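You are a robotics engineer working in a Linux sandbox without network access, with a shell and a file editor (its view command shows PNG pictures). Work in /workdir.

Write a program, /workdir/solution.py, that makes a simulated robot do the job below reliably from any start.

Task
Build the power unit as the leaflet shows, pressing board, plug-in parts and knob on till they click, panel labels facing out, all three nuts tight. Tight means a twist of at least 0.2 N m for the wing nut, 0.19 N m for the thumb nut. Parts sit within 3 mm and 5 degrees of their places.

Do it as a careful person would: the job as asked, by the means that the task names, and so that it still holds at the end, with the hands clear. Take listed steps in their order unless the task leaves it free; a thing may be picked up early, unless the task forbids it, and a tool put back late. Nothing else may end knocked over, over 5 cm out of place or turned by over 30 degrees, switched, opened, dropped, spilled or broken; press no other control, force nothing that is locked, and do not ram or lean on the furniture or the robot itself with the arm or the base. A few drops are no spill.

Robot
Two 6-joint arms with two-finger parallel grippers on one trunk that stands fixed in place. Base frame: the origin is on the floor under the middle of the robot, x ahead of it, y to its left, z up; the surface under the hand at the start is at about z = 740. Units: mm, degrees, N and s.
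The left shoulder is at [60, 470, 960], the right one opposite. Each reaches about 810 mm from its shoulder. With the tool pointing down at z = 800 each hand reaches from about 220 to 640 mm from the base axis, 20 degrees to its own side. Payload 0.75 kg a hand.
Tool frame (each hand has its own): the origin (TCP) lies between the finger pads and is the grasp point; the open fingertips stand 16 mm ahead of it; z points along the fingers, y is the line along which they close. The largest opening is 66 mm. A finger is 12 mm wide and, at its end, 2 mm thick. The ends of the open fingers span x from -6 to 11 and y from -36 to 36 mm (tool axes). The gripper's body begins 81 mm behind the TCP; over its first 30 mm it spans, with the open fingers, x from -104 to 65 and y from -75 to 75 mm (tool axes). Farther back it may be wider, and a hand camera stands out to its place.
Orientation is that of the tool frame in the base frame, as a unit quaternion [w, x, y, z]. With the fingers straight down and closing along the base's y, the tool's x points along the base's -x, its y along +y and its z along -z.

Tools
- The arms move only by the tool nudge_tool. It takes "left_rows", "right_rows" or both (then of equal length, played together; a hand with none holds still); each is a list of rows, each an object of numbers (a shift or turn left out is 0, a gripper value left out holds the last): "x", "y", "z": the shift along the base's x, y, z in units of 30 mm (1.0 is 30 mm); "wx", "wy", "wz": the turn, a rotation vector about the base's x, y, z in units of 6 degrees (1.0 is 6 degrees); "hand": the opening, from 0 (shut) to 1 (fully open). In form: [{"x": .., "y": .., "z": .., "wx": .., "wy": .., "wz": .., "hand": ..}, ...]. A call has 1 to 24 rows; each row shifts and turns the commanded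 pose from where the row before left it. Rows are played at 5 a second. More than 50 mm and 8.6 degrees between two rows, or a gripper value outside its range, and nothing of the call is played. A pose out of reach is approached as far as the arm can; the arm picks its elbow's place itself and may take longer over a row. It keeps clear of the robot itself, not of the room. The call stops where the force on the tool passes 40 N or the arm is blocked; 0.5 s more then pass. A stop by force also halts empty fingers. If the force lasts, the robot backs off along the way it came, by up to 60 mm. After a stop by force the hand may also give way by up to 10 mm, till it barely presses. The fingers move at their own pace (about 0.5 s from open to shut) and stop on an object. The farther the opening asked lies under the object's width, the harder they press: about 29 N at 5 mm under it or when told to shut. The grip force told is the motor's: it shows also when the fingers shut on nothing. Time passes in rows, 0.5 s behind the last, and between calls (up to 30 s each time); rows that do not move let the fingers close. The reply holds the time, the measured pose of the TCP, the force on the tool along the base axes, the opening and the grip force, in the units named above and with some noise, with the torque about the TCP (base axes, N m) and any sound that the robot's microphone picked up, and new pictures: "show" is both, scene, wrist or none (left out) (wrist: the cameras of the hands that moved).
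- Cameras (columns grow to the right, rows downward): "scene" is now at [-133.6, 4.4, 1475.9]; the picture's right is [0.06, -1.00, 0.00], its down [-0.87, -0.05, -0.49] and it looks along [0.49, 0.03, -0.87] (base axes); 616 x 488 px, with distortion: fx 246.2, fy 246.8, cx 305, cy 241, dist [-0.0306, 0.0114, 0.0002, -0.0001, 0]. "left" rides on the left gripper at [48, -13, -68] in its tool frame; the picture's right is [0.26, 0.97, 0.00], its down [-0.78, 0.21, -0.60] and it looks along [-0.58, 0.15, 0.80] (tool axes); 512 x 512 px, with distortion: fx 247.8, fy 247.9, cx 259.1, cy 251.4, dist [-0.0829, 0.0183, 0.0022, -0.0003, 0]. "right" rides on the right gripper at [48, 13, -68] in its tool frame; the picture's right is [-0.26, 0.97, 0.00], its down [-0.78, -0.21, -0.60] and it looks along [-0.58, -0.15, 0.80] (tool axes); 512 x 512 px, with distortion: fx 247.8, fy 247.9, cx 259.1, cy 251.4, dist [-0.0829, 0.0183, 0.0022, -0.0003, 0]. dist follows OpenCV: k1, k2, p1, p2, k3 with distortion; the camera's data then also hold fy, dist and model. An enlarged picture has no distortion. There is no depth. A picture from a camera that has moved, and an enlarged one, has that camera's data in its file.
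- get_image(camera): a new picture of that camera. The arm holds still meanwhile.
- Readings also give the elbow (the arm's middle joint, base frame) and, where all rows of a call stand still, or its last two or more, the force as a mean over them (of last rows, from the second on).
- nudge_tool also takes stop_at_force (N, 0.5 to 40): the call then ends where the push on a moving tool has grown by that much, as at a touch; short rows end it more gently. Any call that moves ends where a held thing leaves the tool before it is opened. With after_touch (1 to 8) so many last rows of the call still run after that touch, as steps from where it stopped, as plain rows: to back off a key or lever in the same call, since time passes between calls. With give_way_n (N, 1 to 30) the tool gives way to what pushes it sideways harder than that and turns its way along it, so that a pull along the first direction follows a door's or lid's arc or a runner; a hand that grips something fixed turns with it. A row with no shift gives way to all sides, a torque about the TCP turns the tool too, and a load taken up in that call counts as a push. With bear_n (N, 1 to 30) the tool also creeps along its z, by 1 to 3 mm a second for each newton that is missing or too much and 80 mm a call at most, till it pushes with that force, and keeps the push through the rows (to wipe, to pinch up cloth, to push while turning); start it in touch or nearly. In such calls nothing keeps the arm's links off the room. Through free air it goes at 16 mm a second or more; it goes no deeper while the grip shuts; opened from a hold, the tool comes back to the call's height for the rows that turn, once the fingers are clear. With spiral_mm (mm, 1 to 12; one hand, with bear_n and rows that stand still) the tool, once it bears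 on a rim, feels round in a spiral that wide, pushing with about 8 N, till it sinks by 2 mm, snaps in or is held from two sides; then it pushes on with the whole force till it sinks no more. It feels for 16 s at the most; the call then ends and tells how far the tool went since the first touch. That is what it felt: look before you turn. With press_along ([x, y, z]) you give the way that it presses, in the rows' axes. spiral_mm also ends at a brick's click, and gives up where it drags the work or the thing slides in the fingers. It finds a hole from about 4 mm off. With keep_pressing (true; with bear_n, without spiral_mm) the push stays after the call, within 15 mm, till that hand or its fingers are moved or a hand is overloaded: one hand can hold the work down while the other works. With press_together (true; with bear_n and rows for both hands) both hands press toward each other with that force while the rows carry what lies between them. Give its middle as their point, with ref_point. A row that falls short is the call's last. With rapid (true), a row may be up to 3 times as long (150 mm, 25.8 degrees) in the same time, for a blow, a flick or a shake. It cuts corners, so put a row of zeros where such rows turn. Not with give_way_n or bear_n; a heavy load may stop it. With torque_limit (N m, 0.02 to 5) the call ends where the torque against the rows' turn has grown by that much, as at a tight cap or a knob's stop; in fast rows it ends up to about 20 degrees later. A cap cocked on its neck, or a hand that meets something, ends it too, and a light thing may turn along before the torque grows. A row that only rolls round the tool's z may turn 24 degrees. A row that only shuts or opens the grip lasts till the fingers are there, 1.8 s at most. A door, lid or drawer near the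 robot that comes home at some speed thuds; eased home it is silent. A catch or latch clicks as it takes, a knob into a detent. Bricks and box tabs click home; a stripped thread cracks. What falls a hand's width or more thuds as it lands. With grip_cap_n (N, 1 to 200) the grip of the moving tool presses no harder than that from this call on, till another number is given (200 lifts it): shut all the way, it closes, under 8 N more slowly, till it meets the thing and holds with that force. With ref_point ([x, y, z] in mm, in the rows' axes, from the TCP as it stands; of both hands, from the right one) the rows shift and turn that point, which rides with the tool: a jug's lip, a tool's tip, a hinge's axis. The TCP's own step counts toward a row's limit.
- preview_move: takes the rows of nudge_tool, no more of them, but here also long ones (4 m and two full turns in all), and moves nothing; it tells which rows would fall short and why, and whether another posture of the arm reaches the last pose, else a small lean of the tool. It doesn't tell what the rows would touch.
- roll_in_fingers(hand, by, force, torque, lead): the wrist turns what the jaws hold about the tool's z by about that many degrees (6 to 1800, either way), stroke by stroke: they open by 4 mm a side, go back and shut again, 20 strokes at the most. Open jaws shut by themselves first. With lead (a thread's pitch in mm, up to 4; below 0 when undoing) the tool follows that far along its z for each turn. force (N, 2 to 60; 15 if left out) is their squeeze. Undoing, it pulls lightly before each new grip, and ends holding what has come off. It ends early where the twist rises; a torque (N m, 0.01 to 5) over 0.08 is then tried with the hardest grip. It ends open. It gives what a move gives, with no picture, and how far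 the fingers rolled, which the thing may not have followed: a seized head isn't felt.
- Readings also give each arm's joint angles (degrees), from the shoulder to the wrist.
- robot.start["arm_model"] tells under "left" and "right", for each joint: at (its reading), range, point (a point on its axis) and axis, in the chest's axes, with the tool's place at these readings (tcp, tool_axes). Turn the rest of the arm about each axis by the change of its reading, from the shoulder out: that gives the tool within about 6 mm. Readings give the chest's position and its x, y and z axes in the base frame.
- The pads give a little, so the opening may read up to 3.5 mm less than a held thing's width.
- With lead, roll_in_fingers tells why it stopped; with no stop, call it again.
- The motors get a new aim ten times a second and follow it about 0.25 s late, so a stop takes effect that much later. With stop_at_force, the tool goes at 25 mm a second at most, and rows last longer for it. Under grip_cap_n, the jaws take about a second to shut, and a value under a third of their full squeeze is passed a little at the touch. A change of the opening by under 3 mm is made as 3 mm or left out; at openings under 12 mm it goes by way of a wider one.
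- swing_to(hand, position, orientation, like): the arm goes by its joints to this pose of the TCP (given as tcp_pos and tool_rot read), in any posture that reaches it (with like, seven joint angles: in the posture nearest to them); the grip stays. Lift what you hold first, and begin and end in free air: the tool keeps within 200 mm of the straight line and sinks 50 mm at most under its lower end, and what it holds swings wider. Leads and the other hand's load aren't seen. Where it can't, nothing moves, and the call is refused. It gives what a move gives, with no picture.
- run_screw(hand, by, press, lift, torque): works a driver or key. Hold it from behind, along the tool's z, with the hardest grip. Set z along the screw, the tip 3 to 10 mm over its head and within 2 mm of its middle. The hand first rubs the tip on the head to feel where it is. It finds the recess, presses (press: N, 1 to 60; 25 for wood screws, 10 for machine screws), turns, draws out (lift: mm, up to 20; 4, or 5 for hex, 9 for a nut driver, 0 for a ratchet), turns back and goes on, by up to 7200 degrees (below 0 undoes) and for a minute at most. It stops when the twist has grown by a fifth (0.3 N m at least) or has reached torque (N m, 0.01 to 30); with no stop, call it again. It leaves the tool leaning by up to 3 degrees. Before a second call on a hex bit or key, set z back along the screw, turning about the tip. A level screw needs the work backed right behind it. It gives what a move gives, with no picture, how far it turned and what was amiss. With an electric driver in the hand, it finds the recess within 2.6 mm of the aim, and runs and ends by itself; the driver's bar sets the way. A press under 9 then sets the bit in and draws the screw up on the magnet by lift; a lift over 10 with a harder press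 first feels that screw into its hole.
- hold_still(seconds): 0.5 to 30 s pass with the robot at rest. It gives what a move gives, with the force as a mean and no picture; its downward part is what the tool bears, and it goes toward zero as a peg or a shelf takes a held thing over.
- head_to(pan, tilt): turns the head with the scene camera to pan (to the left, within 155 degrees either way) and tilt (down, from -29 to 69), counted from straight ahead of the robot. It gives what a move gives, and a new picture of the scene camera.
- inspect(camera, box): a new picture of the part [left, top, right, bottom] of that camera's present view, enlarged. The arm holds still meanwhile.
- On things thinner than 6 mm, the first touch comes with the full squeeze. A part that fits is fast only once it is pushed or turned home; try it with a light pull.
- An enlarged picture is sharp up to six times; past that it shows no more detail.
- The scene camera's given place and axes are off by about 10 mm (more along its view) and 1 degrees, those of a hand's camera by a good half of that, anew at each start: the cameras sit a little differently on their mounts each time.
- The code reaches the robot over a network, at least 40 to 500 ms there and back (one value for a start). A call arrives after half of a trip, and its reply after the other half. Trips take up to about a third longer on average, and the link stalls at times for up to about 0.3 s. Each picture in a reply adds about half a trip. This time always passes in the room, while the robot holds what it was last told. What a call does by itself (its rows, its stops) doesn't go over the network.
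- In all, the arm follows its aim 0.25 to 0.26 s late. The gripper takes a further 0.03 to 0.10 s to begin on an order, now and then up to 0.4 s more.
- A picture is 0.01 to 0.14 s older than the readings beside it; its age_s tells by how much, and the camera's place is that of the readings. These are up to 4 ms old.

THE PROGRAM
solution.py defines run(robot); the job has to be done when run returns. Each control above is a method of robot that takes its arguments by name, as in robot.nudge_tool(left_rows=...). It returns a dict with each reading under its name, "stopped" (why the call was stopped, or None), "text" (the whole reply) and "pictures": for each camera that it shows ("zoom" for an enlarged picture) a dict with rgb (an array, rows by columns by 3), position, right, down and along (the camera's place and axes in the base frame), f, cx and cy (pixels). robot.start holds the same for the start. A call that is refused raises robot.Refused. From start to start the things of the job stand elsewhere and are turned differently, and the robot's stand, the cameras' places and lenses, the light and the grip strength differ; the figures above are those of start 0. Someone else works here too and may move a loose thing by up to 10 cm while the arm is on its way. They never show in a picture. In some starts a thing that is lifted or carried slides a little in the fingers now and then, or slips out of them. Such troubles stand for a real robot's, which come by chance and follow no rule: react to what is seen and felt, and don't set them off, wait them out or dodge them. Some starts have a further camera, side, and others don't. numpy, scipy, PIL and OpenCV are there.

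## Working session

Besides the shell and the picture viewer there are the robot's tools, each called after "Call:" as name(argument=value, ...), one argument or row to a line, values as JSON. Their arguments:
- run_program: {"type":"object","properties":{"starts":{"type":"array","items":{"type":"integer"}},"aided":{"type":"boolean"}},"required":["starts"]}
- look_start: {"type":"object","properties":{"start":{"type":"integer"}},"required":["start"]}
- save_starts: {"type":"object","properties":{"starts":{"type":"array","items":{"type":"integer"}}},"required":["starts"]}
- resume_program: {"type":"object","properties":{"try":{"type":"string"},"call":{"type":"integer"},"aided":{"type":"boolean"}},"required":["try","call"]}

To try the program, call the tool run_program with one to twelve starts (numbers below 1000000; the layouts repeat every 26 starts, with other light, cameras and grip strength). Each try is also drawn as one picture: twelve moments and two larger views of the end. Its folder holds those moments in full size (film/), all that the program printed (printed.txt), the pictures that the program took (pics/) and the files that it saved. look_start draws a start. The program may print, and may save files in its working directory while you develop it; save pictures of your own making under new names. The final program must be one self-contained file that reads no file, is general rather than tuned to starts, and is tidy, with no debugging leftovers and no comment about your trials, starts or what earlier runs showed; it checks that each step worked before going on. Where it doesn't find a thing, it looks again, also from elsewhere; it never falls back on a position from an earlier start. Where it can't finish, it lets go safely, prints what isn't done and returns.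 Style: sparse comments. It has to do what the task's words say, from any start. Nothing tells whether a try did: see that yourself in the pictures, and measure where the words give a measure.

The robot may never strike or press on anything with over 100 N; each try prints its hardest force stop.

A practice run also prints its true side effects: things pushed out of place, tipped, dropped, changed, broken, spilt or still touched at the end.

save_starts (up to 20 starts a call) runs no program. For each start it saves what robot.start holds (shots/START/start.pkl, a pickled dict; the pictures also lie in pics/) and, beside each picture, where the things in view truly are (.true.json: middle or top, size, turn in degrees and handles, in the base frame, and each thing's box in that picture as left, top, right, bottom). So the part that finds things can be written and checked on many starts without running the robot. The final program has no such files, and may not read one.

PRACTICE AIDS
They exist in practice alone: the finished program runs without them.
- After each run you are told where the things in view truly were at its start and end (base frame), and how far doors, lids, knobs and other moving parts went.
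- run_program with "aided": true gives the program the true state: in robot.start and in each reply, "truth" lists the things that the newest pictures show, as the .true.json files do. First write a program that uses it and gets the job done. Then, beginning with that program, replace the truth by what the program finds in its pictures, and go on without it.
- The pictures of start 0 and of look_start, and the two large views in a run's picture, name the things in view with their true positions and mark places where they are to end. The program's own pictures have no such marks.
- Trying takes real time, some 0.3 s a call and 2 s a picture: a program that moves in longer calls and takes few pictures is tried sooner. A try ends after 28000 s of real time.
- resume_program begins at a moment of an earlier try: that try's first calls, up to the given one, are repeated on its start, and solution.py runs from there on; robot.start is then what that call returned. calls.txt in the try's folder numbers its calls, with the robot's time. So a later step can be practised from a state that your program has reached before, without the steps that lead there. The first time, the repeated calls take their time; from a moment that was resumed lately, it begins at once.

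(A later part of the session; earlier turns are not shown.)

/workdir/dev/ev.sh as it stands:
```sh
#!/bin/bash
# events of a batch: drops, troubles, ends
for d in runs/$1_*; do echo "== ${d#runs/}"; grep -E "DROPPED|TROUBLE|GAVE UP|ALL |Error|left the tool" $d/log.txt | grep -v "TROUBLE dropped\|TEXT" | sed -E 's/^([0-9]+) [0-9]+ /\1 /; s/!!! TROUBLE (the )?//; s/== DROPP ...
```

Call:
run_program(
  starts=[312,314,316,318,319,320,322,330,333,335,336,337],
)

```text
start 312: the program ran to its end; ended at 235 s after 86 calls; force stops 0; side effects: none; picture: runs/049_start312/film.png
truly, at the start (base frame, mm): unit chassis middle [486.0, 263.0, 781.0], turned -96.0 degrees; white transformer seat middle [269.0, 414.0, 747.0], turned -168.0 degrees; ring transformer middle [315.0, 256.0, 755.0], turned -89.0 degrees; clamp disc middle [353.0, -60.0, 744.0], turned 168.0 degrees; case fan middle [296.0, -135.0, 765.0], turned -46.0 degrees; white front panel middle [490.0, 555.0, 775.0], turned -90.0 degrees; black rear panel middle [530.0, 555.0, 775.0], turned -90.0 degrees; unit lid middle [346.0, 636.0, 753.0], turned -79.0 degrees; main board middle [530.0, 7.0, 752.0], turned -87.0 degrees; blue capacitor middle [426.0, 49.0, 752.0], turned 85.0 degrees; blue capacitor middle [465.0, -240.0, 752.0], turned 132.0 degrees; yellow choke middle [353.0, -271.0, 751.0], turned 86.0 degrees; red relay middle [572.0, -174.0, 751.0], turned 159.0 degrees; black heat sink middle [398.0, -164.0, 756.0], turned 60.0 degrees; white fuse middle [276.0, 25.0, 755.0], turned -90.0 degrees; white fuse middle [312.0, 25.0, 755.0], turned -90.0 degrees
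truly, at the end (base frame, mm): unit chassis middle [486.0, 263.0, 781.0], turned -96.0 degrees; white transformer seat middle [307.0, 322.0, 747.0], turned -161.0 degrees; ring transformer middle [315.0, 256.0, 755.0], turned -89.0 degrees; clamp disc middle [353.0, -60.0, 744.0], turned 168.0 degrees; case fan middle [296.0, -135.0, 765.0], turned -46.0 degrees; white front panel middle [490.0, 555.0, 775.0], turned -90.0 degrees; black rear panel middle [530.0, 555.0, 775.0], turned -90.0 degrees; unit lid middle [346.0, 636.0, 753.0], turned -79.0 degrees; main board middle [530.0, 7.0, 752.0], turned -87.0 degrees; blue capacitor middle [426.0, 49.0, 752.0], turned 85.0 degrees; blue capacitor middle [465.0, -240.0, 752.0], turned 132.0 degrees; yellow choke middle [353.0, -271.0, 751.0], turned 86.0 degrees; red relay middle [572.0, -174.0, 751.0], turned 159.0 degrees; black heat sink middle [398.0, -164.0, 756.0], turned 60.0 degrees; white fuse middle [276.0, 25.0, 755.0], turned -90.0 degrees; white fuse middle [312.0, 25.0, 755.0], turned -90.0 degrees
Stopped, because the seat cannot be turned upright. Not done: seat, board, transformer, disc, wing nut, choke, capacitor, capacitor, heat sink, relay, fuse, fuse, terminal block, fan, front panel, rear panel, lid, knob, thumb nut, thumb nut

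start 314: the program ran to its end; ended at 2229 s after 1736 calls; force stops 0; side effects: none; picture: runs/049_start314/film.png
truly, at the start (base frame, mm): unit chassis middle [519.0, 204.0, 781.0], turned -92.0 degrees; white transformer seat middle [363.0, 311.0, 747.0], turned -173.0 degrees; ring transformer middle [310.0, 222.0, 755.0], turned 27.0 degrees; clamp disc middle [355.0, 69.0, 744.0], turned -96.0 degrees; case fan middle [671.0, -180.0, 765.0], turned -2.0 degrees; white front panel middle [490.0, 505.0, 775.0], turned -90.0 degrees; black rear panel middle [530.0, 505.0, 775.0], turned -90.0 degrees; unit lid middle [336.0, 560.0, 753.0], turned -63.0 degrees; main board middle [505.0, -42.0, 752.0], turned -70.0 degrees; blue capacitor middle [372.0, -19.0, 752.0], turned -168.0 degrees; blue capacitor middle [498.0, -286.0, 752.0], turned 63.0 degrees; yellow choke middle [297.0, -180.0, 751.0], turned 153.0 degrees; red relay middle [628.0, -88.0, 751.0], turned -40.0 degrees; black heat sink middle [420.0, -207.0, 756.0], turned -49.0 degrees; white fuse middle [276.0, -25.0, 755.0], turned -90.0 degrees; white fuse middle [312.0, -25.0, 755.0], turned -90.0 degrees
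truly, at the end (base frame, mm): unit chassis middle [425.0, 223.0, 781.0], turned -50.0 degrees; white front panel middle [379.0, 183.0, 777.0], turned -50.0 degrees; unit lid middle [435.0, 232.0, 821.0], turned -50.0 degrees; thumb nut middle [517.0, 135.0, 817.0], turned -74.0 degrees; thumb nut middle [356.0, 328.0, 817.0], turned -65.0 degrees; orange knob middle [443.0, 148.0, 822.0], turned 41.0 degrees; green terminal plug middle [406.0, 115.0, 758.0], turned -50.0 degrees

start 316: the program ran to its end; ended at 2660 s after 1880 calls; force stops 0; side effects: none; picture: runs/049_start316/film.png
truly, at the start (base frame, mm): unit chassis middle [448.0, 114.0, 781.0], turned -85.0 degrees; white transformer seat middle [255.0, 197.0, 747.0], turned -101.0 degrees; ring transformer middle [250.0, 118.0, 755.0], turned -170.0 degrees; clamp disc middle [254.0, 32.0, 744.0], turned -88.0 degrees; case fan middle [635.0, -223.0, 765.0], turned -84.0 degrees; white front panel middle [490.0, 405.0, 775.0], turned -90.0 degrees; black rear panel middle [530.0, 405.0, 775.0], turned -90.0 degrees; unit lid middle [346.0, 415.0, 753.0], turned -86.0 degrees; main board middle [510.0, -132.0, 752.0], turned -93.0 degrees; blue capacitor middle [622.0, -13.0, 752.0], turned 37.0 degrees; blue capacitor middle [614.0, -154.0, 752.0], turned -103.0 degrees; yellow choke middle [536.0, -285.0, 751.0], turned 26.0 degrees; red relay middle [406.0, -305.0, 751.0], turned -7.0 degrees; black heat sink middle [275.0, -249.0, 756.0], turned 76.0 degrees; white fuse middle [276.0, -125.0, 755.0], turned -90.0 degrees; white fuse middle [312.0, -125.0, 755.0], turned -90.0 degrees
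truly, at the end (base frame, mm): unit chassis middle [361.0, 115.0, 781.0], turned -93.0 degrees; white front panel middle [300.0, 120.0, 777.0], turned -93.0 degrees; unit lid middle [375.0, 114.0, 821.0], turned -93.0 degrees; thumb nut middle [368.0, -11.0, 817.0], turned -99.0 degrees; thumb nut middle [381.0, 241.0, 817.0], turned -89.0 degrees; orange knob middle [323.0, 47.0, 822.0], turned -109.0 degrees; green terminal plug middle [273.0, 50.0, 758.0], turned -93.0 degrees

start 318: the program ran to its end; ended at 2263 s after 1749 calls; force stops 0; side effects: none; picture: runs/049_start318/film.png
truly, at the start (base frame, mm): unit chassis middle [430.0, 217.0, 781.0], turned -87.0 degrees; white transformer seat middle [262.0, 315.0, 747.0], turned -96.0 degrees; ring transformer middle [260.0, 193.0, 755.0], turned -24.0 degrees; clamp disc middle [251.0, 54.0, 744.0], turned 158.0 degrees; case fan middle [474.0, -262.0, 765.0], turned -120.0 degrees; white front panel middle [490.0, 505.0, 775.0], turned -90.0 degrees; black rear panel middle [530.0, 505.0, 775.0], turned -90.0 degrees; unit lid middle [324.0, 518.0, 753.0], turned 78.0 degrees; main board middle [667.0, -115.0, 752.0], turned -125.0 degrees; blue capacitor middle [584.0, 140.0, 752.0], turned -42.0 degrees; blue capacitor middle [232.0, -268.0, 752.0], turned 34.0 degrees; yellow choke middle [465.0, -47.0, 751.0], turned -101.0 degrees; red relay middle [554.0, -301.0, 751.0], turned 89.0 degrees; black heat sink middle [602.0, 61.0, 756.0], turned 83.0 degrees; white fuse middle [276.0, -25.0, 755.0], turned -90.0 degrees; white fuse middle [312.0, -25.0, 755.0], turned -90.0 degrees
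truly, at the end (base frame, mm): unit chassis middle [430.0, 218.0, 781.0], turned -88.0 degrees; white transformer seat middle [475.0, 299.0, 753.0], turned -95.0 degrees; ring transformer middle [475.0, 299.0, 764.0], turned -64.0 degrees; case fan middle [400.0, 296.0, 771.0], turned -87.0 degrees; white front panel middle [369.0, 215.0, 777.0], turned -88.0 degrees; black rear panel middle [519.0, 222.0, 777.0], turned -88.0 degrees; unit lid middle [444.0, 218.0, 821.0], turned -88.0 degrees; main board middle [445.0, 178.0, 764.0], turned -88.0 degrees; blue capacitor middle [445.0, 228.0, 776.0], turned -87.0 degrees; black heat sink middle [487.0, 146.0, 770.0], turned 93.0 degrees; thumb nut middle [438.0, 344.0, 817.0], turned -53.0 degrees; thumb nut middle [449.0, 92.0, 817.0], turned 98.0 degrees; orange knob middle [399.0, 146.0, 822.0], turned 81.0 degrees; green terminal plug middle [349.0, 144.0, 758.0], turned -87.0 degrees

start 319: the program ran to its end; ended at 2649 s after 1808 calls; force stops 0; side effects: none; picture: runs/049_start319/film.png
truly, at the start (base frame, mm): unit chassis middle [438.0, 223.0, 781.0], turned -87.0 degrees; white transformer seat middle [249.0, 164.0, 747.0], turned -131.0 degrees; ring transformer middle [593.0, 172.0, 755.0], turned -14.0 degrees; clamp disc middle [375.0, -117.0, 744.0], turned -115.0 degrees; case fan middle [601.0, -194.0, 765.0], turned 45.0 degrees; white front panel middle [490.0, 505.0, 775.0], turned -90.0 degrees; black rear panel middle [530.0, 505.0, 775.0], turned -90.0 degrees; unit lid middle [332.0, 577.0, 753.0], turned -88.0 degrees; main board middle [552.0, -21.0, 752.0], turned 95.0 degrees; blue capacitor middle [259.0, 96.0, 752.0], turned -2.0 degrees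; blue capacitor middle [273.0, 240.0, 752.0], turned 16.0 degrees; yellow choke middle [373.0, 12.0, 751.0], turned 78.0 degrees; red relay middle [285.0, -115.0, 751.0], turned 20.0 degrees; black heat sink middle [404.0, -294.0, 756.0], turned 12.0 degrees; white fuse middle [276.0, -25.0, 755.0], turned -90.0 degrees; white fuse middle [312.0, -25.0, 755.0], turned -90.0 degrees
truly, at the end (base frame, mm): unit chassis middle [434.0, 225.0, 781.0], turned -87.0 degrees; white front panel middle [374.0, 223.0, 777.0], turned -87.0 degrees; unit lid middle [449.0, 226.0, 821.0], turned -87.0 degrees; thumb nut middle [442.0, 352.0, 817.0], turned 83.0 degrees; thumb nut middle [454.0, 100.0, 817.0], turned 124.0 degrees; orange knob middle [405.0, 153.0, 822.0], turned 49.0 degrees; green terminal plug middle [354.0, 151.0, 758.0], turned -87.0 degrees

start 320: the program ran to its end; ended at 2581 s after 1700 calls; force stops 0; side effects: none; picture: runs/049_start320/film.png
truly, at the start (base frame, mm): unit chassis middle [441.0, 311.0, 781.0], turned -87.0 degrees; white transformer seat middle [274.0, 412.0, 747.0], turned -23.0 degrees; ring transformer middle [256.0, 318.0, 755.0], turned -91.0 degrees; clamp disc middle [256.0, 212.0, 744.0], turned -78.0 degrees; case fan middle [455.0, -231.0, 765.0], turned -39.0 degrees; white front panel middle [490.0, 605.0, 775.0], turned -90.0 degrees; black rear panel middle [530.0, 605.0, 775.0], turned -90.0 degrees; unit lid middle [368.0, 636.0, 753.0], turned -96.0 degrees; main board middle [544.0, 71.0, 752.0], turned -83.0 degrees; blue capacitor middle [589.0, 294.0, 752.0], turned -141.0 degrees; blue capacitor middle [387.0, 48.0, 752.0], turned -7.0 degrees; yellow choke middle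 [582.0, -65.0, 751.0], turned 65.0 degrees; red relay middle [286.0, -169.0, 751.0], turned 116.0 degrees; black heat sink middle [649.0, -62.0, 756.0], turned 53.0 degrees; white fuse middle [276.0, 75.0, 755.0], turned -90.0 degrees; white fuse middle [312.0, 75.0, 755.0], turned -90.0 degrees
truly, at the end (base frame, mm): unit chassis middle [439.0, 312.0, 781.0], turned -87.0 degrees; white front panel middle [379.0, 307.0, 777.0], turned -87.0 degrees; unit lid middle [455.0, 312.0, 821.0], turned -86.0 degrees; main board middle [456.0, 273.0, 764.0], turned -86.0 degrees; thumb nut middle [461.0, 187.0, 817.0], turned 174.0 degrees; thumb nut middle [446.0, 438.0, 817.0], turned -140.0 degrees; orange knob middle [411.0, 239.0, 822.0], turned -25.0 degrees; green terminal plug middle [360.0, 237.0, 758.0], turned -86.0 degrees

start 322: the program ran to its end; ended at 3088 s after 1981 calls; force stops 0; side effects: none; picture: runs/049_start322/film.png
truly, at the start (base frame, mm): unit chassis middle [443.0, 122.0, 781.0], turned -90.0 degrees; white transformer seat middle [277.0, 231.0, 747.0], turned 6.0 degrees; ring transformer middle [267.0, 122.0, 755.0], turned 108.0 degrees; clamp disc middle [295.0, 39.0, 744.0], turned -174.0 degrees; case fan middle [328.0, -214.0, 765.0], turned -7.0 degrees; white front panel middle [490.0, 405.0, 775.0], turned -90.0 degrees; black rear panel middle [530.0, 405.0, 775.0], turned -90.0 degrees; unit lid middle [335.0, 429.0, 753.0], turned -77.0 degrees; main board middle [477.0, -141.0, 752.0], turned -92.0 degrees; blue capacitor middle [299.0, -43.0, 752.0], turned -16.0 degrees; blue capacitor middle [597.0, -44.0, 752.0], turned 21.0 degrees; yellow choke middle [278.0, -304.0, 751.0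], turned 66.0 degrees; red relay middle [536.0, -321.0, 751.0], turned -102.0 degrees; black heat sink middle [609.0, -257.0, 756.0], turned -92.0 degrees; white fuse middle [276.0, -125.0, 755.0], turned -90.0 degrees; white fuse middle [312.0, -125.0, 755.0], turned -90.0 degrees
truly, at the end (base frame, mm): unit chassis middle [344.0, 71.0, 781.0], turned -65.0 degrees; white transformer seat middle [355.0, 164.0, 753.0], turned 23.0 degrees; ring transformer middle [355.0, 163.0, 764.0], turned 91.0 degrees; clamp disc middle [354.0, 164.0, 783.0], turned -151.0 degrees; case fan middle [287.0, 133.0, 771.0], turned -65.0 degrees; white front panel middle [289.0, 46.0, 777.0], turned -65.0 degrees; black rear panel middle [425.0, 110.0, 777.0], turned -65.0 degrees; unit lid middle [357.0, 78.0, 821.0], turned -65.0 degrees; main board middle [374.0, 41.0, 764.0], turned -65.0 degrees; blue capacitor middle [389.0, 103.0, 776.0], turned -64.0 degrees; blue capacitor middle [354.0, 87.0, 776.0], turned -65.0 degrees; yellow choke middle [319.0, 68.0, 765.0], turned -65.0 degrees; red relay middle [334.0, 28.0, 770.0], turned -65.0 degrees; black heat sink middle [425.0, 27.0, 770.0], turned 115.0 degrees; white fuse middle [356.0, -15.0, 766.0], turned -65.0 degrees; white fuse middle [385.0, -1.0, 766.0], turned -65.0 degrees

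start 330: the program ran to its end; ended at 249 s after 86 calls; force stops 0; side effects: none; picture: runs/049_start330/film.png
truly, at the start (base frame, mm): unit chassis middle [485.0, 267.0, 781.0], turned -83.0 degrees; white transformer seat middle [249.0, 358.0, 747.0], turned 154.0 degrees; ring transformer middle [286.0, 263.0, 755.0], turned -88.0 degrees; clamp disc middle [205.0, -28.0, 744.0], turned 129.0 degrees; case fan middle [617.0, -126.0, 765.0], turned 140.0 degrees; white front panel middle [490.0, 555.0, 775.0], turned -90.0 degrees; black rear panel middle [530.0, 555.0, 775.0], turned -90.0 degrees; unit lid middle [332.0, 626.0, 753.0], turned 112.0 degrees; main board middle [491.0, 15.0, 752.0], turned -84.0 degrees; blue capacitor middle [303.0, 119.0, 752.0], turned -13.0 degrees; blue capacitor middle [371.0, 19.0, 752.0], turned -64.0 degrees; yellow choke middle [543.0, -244.0, 751.0], turned -172.0 degrees; red relay middle [304.0, -66.0, 751.0], turned -142.0 degrees; black heat sink middle [600.0, 26.0, 756.0], turned -86.0 degrees; white fuse middle [276.0, 25.0, 755.0], turned -90.0 degrees; white fuse middle [312.0, 25.0, 755.0], turned -90.0 degrees
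truly, at the end (base frame, mm): unit chassis middle [485.0, 267.0, 781.0], turned -83.0 degrees; white transformer seat middle [324.0, 341.0, 747.0], turned 146.0 degrees; ring transformer middle [286.0, 263.0, 755.0], turned -88.0 degrees; clamp disc middle [205.0, -28.0, 744.0], turned 129.0 degrees; case fan middle [617.0, -126.0, 765.0], turned 140.0 degrees; white front panel middle [490.0, 555.0, 775.0], turned -90.0 degrees; black rear panel middle [530.0, 555.0, 775.0], turned -90.0 degrees; unit lid middle [332.0, 626.0, 753.0], turned 112.0 degrees; main board middle [491.0, 15.0, 752.0], turned -84.0 degrees; blue capacitor middle [303.0, 119.0, 752.0], turned -13.0 degrees; blue capacitor middle [371.0, 19.0, 752.0], turned -64.0 degrees; yellow choke middle [543.0, -244.0, 751.0], turned -172.0 degrees; red relay middle [304.0, -66.0, 751.0], turned -142.0 degrees; black heat sink middle [600.0, 26.0, 756.0], turned -86.0 degrees; white fuse middle [276.0, 25.0, 755.0], turned -90.0 degrees; white fuse middle [312.0, 25.0, 755.0], turned -90.0 degrees
Stopped, because the seat cannot be turned upright. Not done: seat, board, transformer, disc, wing nut, choke, capacitor, capacitor, heat sink, relay, fuse, fuse, terminal block, fan, front panel, rear panel, lid, knob, thumb nut, thumb nut

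start 333: the program ran to its end; ended at 2376 s after 1844 calls; force stops 0; side effects: none; picture: runs/049_start333/film.png
truly, at the start (base frame, mm): unit chassis middle [476.0, 252.0, 781.0], turned -91.0 degrees; white transformer seat middle [314.0, 355.0, 747.0], turned -93.0 degrees; ring transformer middle [312.0, 274.0, 755.0], turned -154.0 degrees; clamp disc middle [316.0, 174.0, 744.0], turned -50.0 degrees; case fan middle [498.0, -160.0, 765.0], turned 28.0 degrees; white front panel middle [540.0, 555.0, 775.0], turned -90.0 degrees; black rear panel middle [580.0, 555.0, 775.0], turned -90.0 degrees; unit lid middle [361.0, 569.0, 753.0], turned -95.0 degrees; main board middle [633.0, -66.0, 752.0], turned -165.0 degrees; blue capacitor middle [414.0, 67.0, 752.0], turned -44.0 degrees; blue capacitor middle [634.0, 92.0, 752.0], turned -111.0 degrees; yellow choke middle [286.0, -219.0, 751.0], turned 157.0 degrees; red relay middle [432.0, 1.0, 751.0], turned -148.0 degrees; black heat sink middle [341.0, -82.0, 756.0], turned 45.0 degrees; white fuse middle [326.0, 25.0, 755.0], turned -90.0 degrees; white fuse middle [362.0, 25.0, 755.0], turned -90.0 degrees
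truly, at the end (base frame, mm): unit chassis middle [442.0, 253.0, 781.0], turned -107.0 degrees; white front panel middle [384.0, 270.0, 777.0], turned -107.0 degrees; unit lid middle [456.0, 249.0, 821.0], turned -107.0 degrees; thumb nut middle [491.0, 370.0, 817.0], turned 29.0 degrees; thumb nut middle [419.0, 128.0, 817.0], turned -84.0 degrees; orange knob middle [390.0, 196.0, 822.0], turned 107.0 degrees; green terminal plug middle [341.0, 210.0, 758.0], turned -107.0 degrees

start 335: the program ran to its end; ended at 2556 s after 1879 calls; force stops 0; side effects: none; picture: runs/049_start335/film.png
truly, at the start (base frame, mm): unit chassis middle [484.0, 144.0, 781.0], turned -179.0 degrees; white transformer seat middle [270.0, 214.0, 747.0], turned 96.0 degrees; ring transformer middle [275.0, 102.0, 755.0], turned -167.0 degrees; clamp disc middle [275.0, -11.0, 744.0], turned 98.0 degrees; case fan middle [377.0, -82.0, 765.0], turned -61.0 degrees; white front panel middle [490.0, 405.0, 775.0], turned -90.0 degrees; black rear panel middle [530.0, 405.0, 775.0], turned -90.0 degrees; unit lid middle [352.0, 415.0, 753.0], turned 82.0 degrees; main board middle [533.0, -126.0, 752.0], turned -101.0 degrees; blue capacitor middle [705.0, -271.0, 752.0], turned -85.0 degrees; blue capacitor middle [429.0, -258.0, 752.0], turned 42.0 degrees; yellow choke middle [513.0, -282.0, 751.0], turned -5.0 degrees; red relay middle [294.0, -247.0, 751.0], turned 64.0 degrees; black heat sink middle [369.0, -276.0, 756.0], turned -87.0 degrees; white fuse middle [276.0, -125.0, 755.0], turned -90.0 degrees; white fuse middle [312.0, -125.0, 755.0], turned -90.0 degrees
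truly, at the end (base frame, mm): unit chassis middle [419.0, 174.0, 781.0], turned -158.0 degrees; ring transformer middle [513.0, 160.0, 764.0], turned 19.0 degrees; case fan middle [484.0, 228.0, 771.0], turned -158.0 degrees; white front panel middle [397.0, 230.0, 777.0], turned -158.0 degrees; black rear panel middle [453.0, 91.0, 777.0], turned -158.0 degrees; unit lid middle [424.0, 160.0, 821.0], turned -158.0 degrees; main board middle [388.0, 146.0, 764.0], turned -158.0 degrees; thumb nut middle [542.0, 207.0, 817.0], turned 43.0 degrees; thumb nut middle [308.0, 114.0, 817.0], turned -112.0 degrees; orange knob middle [341.0, 178.0, 822.0], turned -140.0 degrees; green terminal plug middle [323.0, 225.0, 758.0], turned -158.0 degrees

start 336: the program ran to its end; ended at 367 s after 270 calls; force stops 14, the hardest at 44 N; side effects: none; picture: runs/049_start336/film.png
truly, at the start (base frame, mm): unit chassis middle [481.0, 72.0, 781.0], turned 8.0 degrees; white transformer seat middle [386.0, 234.0, 747.0], turned -90.0 degrees; ring transformer middle [276.0, 81.0, 755.0], turned -19.0 degrees; clamp disc middle [474.0, 233.0, 744.0], turned -111.0 degrees; case fan middle [406.0, -214.0, 765.0], turned 96.0 degrees; white front panel middle [490.0, 405.0, 775.0], turned -90.0 degrees; black rear panel middle [530.0, 405.0, 775.0], turned -90.0 degrees; unit lid middle [323.0, 425.0, 753.0], turned -79.0 degrees; main board middle [515.0, -133.0, 752.0], turned -92.0 degrees; blue capacitor middle [538.0, -389.0, 752.0], turned -106.0 degrees; blue capacitor middle [283.0, -368.0, 752.0], turned 91.0 degrees; yellow choke middle [443.0, -398.0, 751.0], turned 74.0 degrees; red relay middle [365.0, -280.0, 751.0], turned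 96.0 degrees; black heat sink middle [577.0, -269.0, 756.0], turned -39.0 degrees; white fuse middle [276.0, -125.0, 755.0], turned -90.0 degrees; white fuse middle [312.0, -125.0, 755.0], turned -90.0 degrees
truly, at the end (base frame, mm): unit chassis middle [511.0, 656.0, 805.0], turned 39.0 degrees; white transformer seat middle [416.0, 641.0, 794.0], turned -44.0 degrees; ring transformer middle [472.0, 630.0, 755.0], turned 60.0 degrees; clamp disc middle [469.0, 240.0, 744.0], turned -110.0 degrees; case fan middle [406.0, -214.0, 765.0], turned 96.0 degrees; white front panel middle [491.0, 405.0, 775.0], turned -90.0 degrees; black rear panel middle [530.0, 405.0, 775.0], turned -90.0 degrees; unit lid middle [323.0, 425.0, 753.0], turned -79.0 degrees; main board middle [530.0, 689.0, 780.0], turned 39.0 degrees; blue capacitor middle [538.0, -389.0, 752.0], turned -106.0 degrees; blue capacitor middle [283.0, -368.0, 752.0], turned 91.0 degrees; yellow choke middle [443.0, -398.0, 751.0], turned 74.0 degrees; red relay middle [365.0, -280.0, 751.0], turned 96.0 degrees; black heat sink middle [577.0, -269.0, 756.0], turned -39.0 degrees; white fuse middle [276.0, -125.0, 755.0], turned -90.0 degrees; white fuse middle [312.0, -125.0, 755.0], turned -90.0 degrees
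Stopped, because the left arm fell short (stopped in row 3 (left hand): the force on the tool passed its limit at 40 N (the readings are from after the stop); the commanded pose is now the measured one). Not done: board, transformer, disc, wing nut, choke, capacitor, capacitor, heat sink, relay, fuse, fuse, terminal block, fan, front panel, rear panel, lid, knob, thumb nut, thumb nut

start 337: the program ran to its end; ended at 3093 s after 2244 calls; force stops 0; side effects: none; picture: runs/049_start337/film.png
truly, at the start (base frame, mm): unit chassis middle [520.0, 168.0, 781.0], turned -178.0 degrees; white transformer seat middle [332.0, 250.0, 747.0], turned -91.0 degrees; ring transformer middle [347.0, 336.0, 755.0], turned 7.0 degrees; clamp disc middle [291.0, 174.0, 744.0], turned 110.0 degrees; case fan middle [468.0, 8.0, 765.0], turned -16.0 degrees; white front panel middle [540.0, 455.0, 775.0], turned -90.0 degrees; black rear panel middle [580.0, 455.0, 775.0], turned -90.0 degrees; unit lid middle [380.0, 540.0, 753.0], turned 114.0 degrees; main board middle [593.0, -90.0, 752.0], turned -97.0 degrees; blue capacitor middle [256.0, -40.0, 752.0], turned 171.0 degrees; blue capacitor middle [458.0, -124.0, 761.0], turned -65.0 degrees; yellow choke middle [472.0, -300.0, 751.0], turned -26.0 degrees; red relay middle [364.0, -195.0, 751.0], turned -177.0 degrees; black heat sink middle [430.0, -222.0, 756.0], turned 130.0 degrees; white fuse middle [326.0, -75.0, 755.0], turned -90.0 degrees; white fuse middle [362.0, -75.0, 755.0], turned -90.0 degrees
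truly, at the end (base frame, mm): unit chassis middle [450.0, 211.0, 781.0], turned -152.0 degrees; white transformer seat middle [543.0, 206.0, 753.0], turned 24.0 degrees; ring transformer middle [545.0, 206.0, 764.0], turned 142.0 degrees; clamp disc middle [544.0, 206.0, 783.0], turned 77.0 degrees; case fan middle [508.0, 271.0, 771.0], turned -152.0 degrees; white front panel middle [421.0, 264.0, 777.0], turned -152.0 degrees; black rear panel middle [492.0, 132.0, 777.0], turned -152.0 degrees; unit lid middle [456.0, 199.0, 821.0], turned -152.0 degrees; main board middle [421.0, 180.0, 764.0], turned -152.0 degrees; blue capacitor middle [466.0, 201.0, 776.0], turned -152.0 degrees; blue capacitor middle [484.0, 168.0, 776.0], turned -152.0 degrees; yellow choke middle [446.0, 236.0, 765.0], turned -152.0 degrees; red relay middle [407.0, 219.0, 770.0], turned -152.0 degrees; black heat sink middle [410.0, 128.0, 770.0], turned -152.0 degrees; white fuse middle [364.0, 195.0, 766.0], turned -152.0 degrees; white fuse middle [380.0, 167.0, 766.0], turned -152.0 degrees
```

```bash
cd /workdir; dev/ev.sh 049 | cut -c1-900; cut -d' ' -f1,3- runs/049_start312/log.txt | grep -v " play \| unit " | cut -c1-130 | tail -32 | head -24
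```

```text
== 049_start312
58 seat is not where it was;75 seat cannot be turned upright;76 seat cannot be turned upright;77 seat cannot be turned upright;78 seat cannot be turned upright;79 seat cannot be turned upright;80 seat cannot be turned upright;81 seat cannot be turned upright;82 seat cannot be turned upright;83 seat cannot be turned upright;86 ALL OVER;
== 049_start314
1736 ALL OVER;
== 049_start316
167 left the held thing left the tool;218 transformer is not where it was;1880 ALL OVER;
== 049_start318
1749 ALL OVER;
== 049_start319
1808 ALL OVER;
== 049_start320
1700 ALL OVER;
== 049_start322
975 fuse is not where it was;1699 left the arm was blocked;1981 ALL OVER;
== 049_start330
58 seat is not where it was;75 seat cannot be turned upright;76 seat cannot be turned upright;77 seat cannot be turned upright;78 seat cannot be turned upright;79 seat cannot be turned upright;80 seat cannot be turned upright;81 seat cannot be turned upright;82 seat cannot be turned upright;83 seat cannot be turned upright;86 ALL OVER;
== 049_start333
1844 ALL OVER;
== 049_start335
1879 ALL OVER;
== 049_start336
182 right the force on the tool passed its limit at 40 N (the readings;197 left the force on the tool passed its limit at 40 N (the readings ;200 left the force on the tool passed its limit at 40 N (the readings ;203 left the force on the tool passed its limit at 40 N (the readings ;206 left the force on the tool passed its limit at 40 N (the readings ;209 left the force on the tool passed its limit at 40 N (the readings ;212 left the force on the tool passed its limit at 40 N (the readings ;215 left the force on the tool passed its limit at 40 N (the readings ;218 left the force on the tool passed its limit at 40 N (the readings ;221 left the force on the tool passed its limit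 at 40 N (the readings ;224 left the force on the tool passed its limit at 40 N (the readings ;235 left the force on the tool passed its limit at 40 N (the readings ;245 left the force on the tool passed its limit 
== 049_start337
230 seat does not go in;294 seat does not sit right;1493 rear panel has turned in the fingers;1514 rear panel does not go into the rack;2244 ALL OVER;
56 seat 94
56 rack 84/24
56 fuse  87
56 trans 78
56 relay 80
56 capac 84/83
56 capac 83/14
56 termi 80
56 knob 91
56 choke 78
56 thumb 76/73
56 thumb 73
56 disc 92/51
56 fan 81/39
56 heat  82/14
56 wing  74/52
56 #### STATE 0 seat
56 == pick seat 0.92 left 20 10.12
58 sight seat 0.00 0.06 548 [0.1 -0.3 0.0 -0.0 -0.0 0.0]
58 !!! TROUBLE the seat is not where it was
66 search seat [(0.95, 304, 327, 736)]
75 examine seat 0.92 [304.2 327.0 735.0] [-0.0 -0.0 -10.0]
75 !!! TROUBLE the seat cannot be turned upright
76 !!! TROUBLE the seat cannot be turned upright
```

```bash
cd /workdir && cut -d' ' -f1,3- runs/049_start336/log.txt | grep -v " play " | awk '$1>95 && $1<215' | cut -c1-130 | head -100
```

```text
96 sunk [0.6 0.2 -1.1 0.6 0.1 -0.4]
100 unit 0.78 453 [-0.2 0.0 0.2 -0.0 0.2 -0.1]
101 sight seat 0.84 0.97 441 [0.1 -0.3 0.1 -0.8 0.0 -0.4]
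101 check [0.1 0.4 -0.0 -0.0 -0.1 -0.8] 
101 #### STATE 1 board
101 freeing 54 25 331.80
101 == pull left [-106.3 28.5 0.0] ['transformer']
101 == aside transformer
101 == pick transformer 1.05 left 54 0.86
104 sight transformer 0.78 0.66 575 [-0.0 0.5 -0.1 -0.1 0.2 -0.8]
108 at [0.6 -0.1 1.5 -0.0 0.4 -0.2]
109 grip 52.40 33.60
111 held 0.67 566 [0.2 0.0 -0.3 0.1 0.0 -0.0] 52.40
111 put 1.05 False [464.0 632.0 740.0]
113 held 0.71 565 [0.0 0.0 0.0 -0.0 0.0 0.0] 52.40
118 down [-0.3 -1.0 0.7 -0.2 0.2 0.4]
123 unit 0.70 485 [0.9 -0.1 -0.7 0.1 -0.4 -0.1]
127 at [-0.5 -0.6 -0.4 0.2 -0.0 0.1]
128 grip 5.10 33.50
129 drag 4.48 3.38 [0.7 2.4 -0.3 0.1 0.1 -0.3] 5.40
130 drag 8.80 3.80 [0.9 3.3 -0.5 0.3 0.1 -0.2] 5.10
131 drag 12.35 4.41 [1.0 3.6 -0.5 0.4 0.2 -0.2] 5.10
132 drag 16.66 4.83 [1.0 3.6 -0.5 0.6 0.2 -0.2] 5.10
133 drag 20.73 5.32 [0.9 3.0 -0.4 0.5 0.3 -0.1] 5.10
134 drag 28.34 4.91 [0.8 2.6 -0.5 0.7 0.4 -0.6] 5.40
135 drag 35.21 4.70 [0.8 2.5 -0.8 0.8 0.3 -0.9] 5.40
136 drag 41.77 4.56 [0.8 2.6 -0.9 0.8 0.3 -0.8] 5.40
137 drag 47.74 4.56 [0.8 2.8 -0.8 0.5 0.2 -0.5] 5.40
138 drag 53.60 4.60 [0.8 2.9 -1.0 0.5 0.2 -0.4] 5.40
139 drag 60.14 4.47 [0.9 3.0 -1.3 0.6 0.2 -0.4] 5.40
140 drag 66.29 4.43 [0.9 3.0 -1.3 0.6 0.3 -0.3] 5.40
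141 drag 71.65 4.59 [0.8 2.8 -1.4 0.6 0.2 -0.3] 5.40
142 drag 77.74 4.57 [0.9 3.2 -1.4 0.6 0.1 -0.4] 5.40
143 drag 83.94 4.52 [0.9 3.1 -1.5 0.7 0.2 -0.3] 5.40
144 drag 89.64 4.59 [0.9 3.0 -1.4 0.7 0.2 -0.2] 5.10
145 drag 96.23 4.44 [0.8 2.8 -1.6 0.8 0.2 -0.3] 5.10
146 drag 102.65 4.34 [0.9 2.8 -1.7 0.8 0.2 -0.2] 5.10
147 drag 109.47 4.13 [0.8 2.6 -1.6 0.9 0.2 -0.3] 5.40
151 unit 0.75 486 [3.6 6.0 -0.1 0.0 0.0 4.1]
154 unit 0.68 617 [0.1 -1.5 0.6 0.1 0.1 0.0]
154 == pick board 3.40 right 22 39.93
156 sight board 0.84 0.65 516 [0.2 0.1 -0.6 -0.0 0.0 0.1]
161 at [0.6 1.0 1.7 0.3 -0.7 0.2]
162 grip 23.20 33.30
164 held 0.81 467 [0.1 1.1 -0.0 -0.8 0.3 -0.2] 23.20
164 put 2.69 True [422.8 105.5 751.7]
167 held 0.82 467 [-0.0 -0.0 0.0 0.0 -0.0 0.0] 23.20
168 unit 0.67 211 [-0.1 1.1 -0.0 -0.0 -0.0 -0.0]
171 held 0.83 468 [-0.0 -0.0 0.0 0.0 -0.0 0.0] 23.20
172 unit 0.67 201 [0.1 -0.3 0.0 -0.1 -0.0 0.0]
173 at [0.2 -0.1 0.2 0.5 -0.4 0.0]
177 sunk [-0.3 0.1 1.0 0.6 -0.3 -0.1]
178 push 8 [-0.3 0.2 0.8 0.9 -0.2 -0.1] [1.9 2.3 4.8]
179 held 0.81 467 [-0.1 0.0 -0.1 -0.0 -0.2 -0.0] 23.20
180   TEXT heard: snap
180 push 14 [-0.5 0.4 -0.4 0.9 -0.0 -0.0] [-2.4 -2.7 7.8]
182   TEXT stopped in row 1 (right hand): the force on the tool passed its limit at 40 N (the readings are from after the stop); t
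182 !!! TROUBLE the right arm fell short (stopped in row 1 (right hand): the force on the tool passed its limit at 40 N (the readi
187 unit 0.84 537 [0.6 0.0 -0.9 -0.1 -0.1 -0.0]
187 == pick board 0.03 left 22 1.28
189 sight board 0.90 0.60 588 [0.5 -0.2 -0.4 -1.0 0.0 -0.0]
193 at [0.6 0.4 0.9 -0.0 0.2 -0.3]
194 grip 23.20 33.40
196 held 0.85 540 [-0.3 1.6 -0.5 -1.9 -1.1 -0.5] 23.20
196 put 0.08 True [422.9 104.9 752.3]
197   TEXT stopped in row 4 (left hand): the force on the tool passed its limit at 40 N (the readings are from after the stop); th
197 !!! TROUBLE the left arm fell short (stopped in row 4 (left hand): the force on the tool passed its limit at 40 N (the reading
199 == aside board
199 put 1.11 False [328.0 696.0 740.0]
200   TEXT stopped in row 3 (left hand): the force on the tool passed its limit at 40 N (the readings are from after the stop); th
200 !!! TROUBLE the left arm fell short (stopped in row 3 (left hand): the force on the tool passed its limit at 40 N (the reading
202 == aside board
202 put 1.10 False [328.0 696.0 740.0]
203   TEXT stopped in row 3 (left hand): the force on the tool passed its limit at 40 N (the readings are from after the stop); th
203 !!! TROUBLE the left arm fell short (stopped in row 3 (left hand): the force on the tool passed its limit at 40 N (the reading
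205 == aside board
205 put 1.09 False [328.0 696.0 740.0]
206   TEXT stopped in row 3 (left hand): the force on the tool passed its limit at 40 N (the readings are from after the stop); th
206 !!! TROUBLE the left arm fell short (stopped in row 3 (left hand): the force on the tool passed its limit at 40 N (the reading
208 == aside board
208 put 1.09 False [328.0 696.0 740.0]
209   TEXT stopped in row 3 (left hand): the force on the tool passed its limit at 40 N (the readings are from after the stop); th
209 !!! TROUBLE the left arm fell short (stopped in row 3 (left hand): the force on the tool passed its limit at 40 N (the reading
211 == aside board
211 put 1.09 False [328.0 696.0 740.0]
212   TEXT stopped in row 3 (left hand): the force on the tool passed its limit at 40 N (the readings are from after the stop); th
212 !!! TROUBLE the left arm fell short (stopped in row 3 (left hand): the force on the tool passed its limit at 40 N (the reading
214 == aside board
214 put 1.09 False [328.0 696.0 740.0]
```

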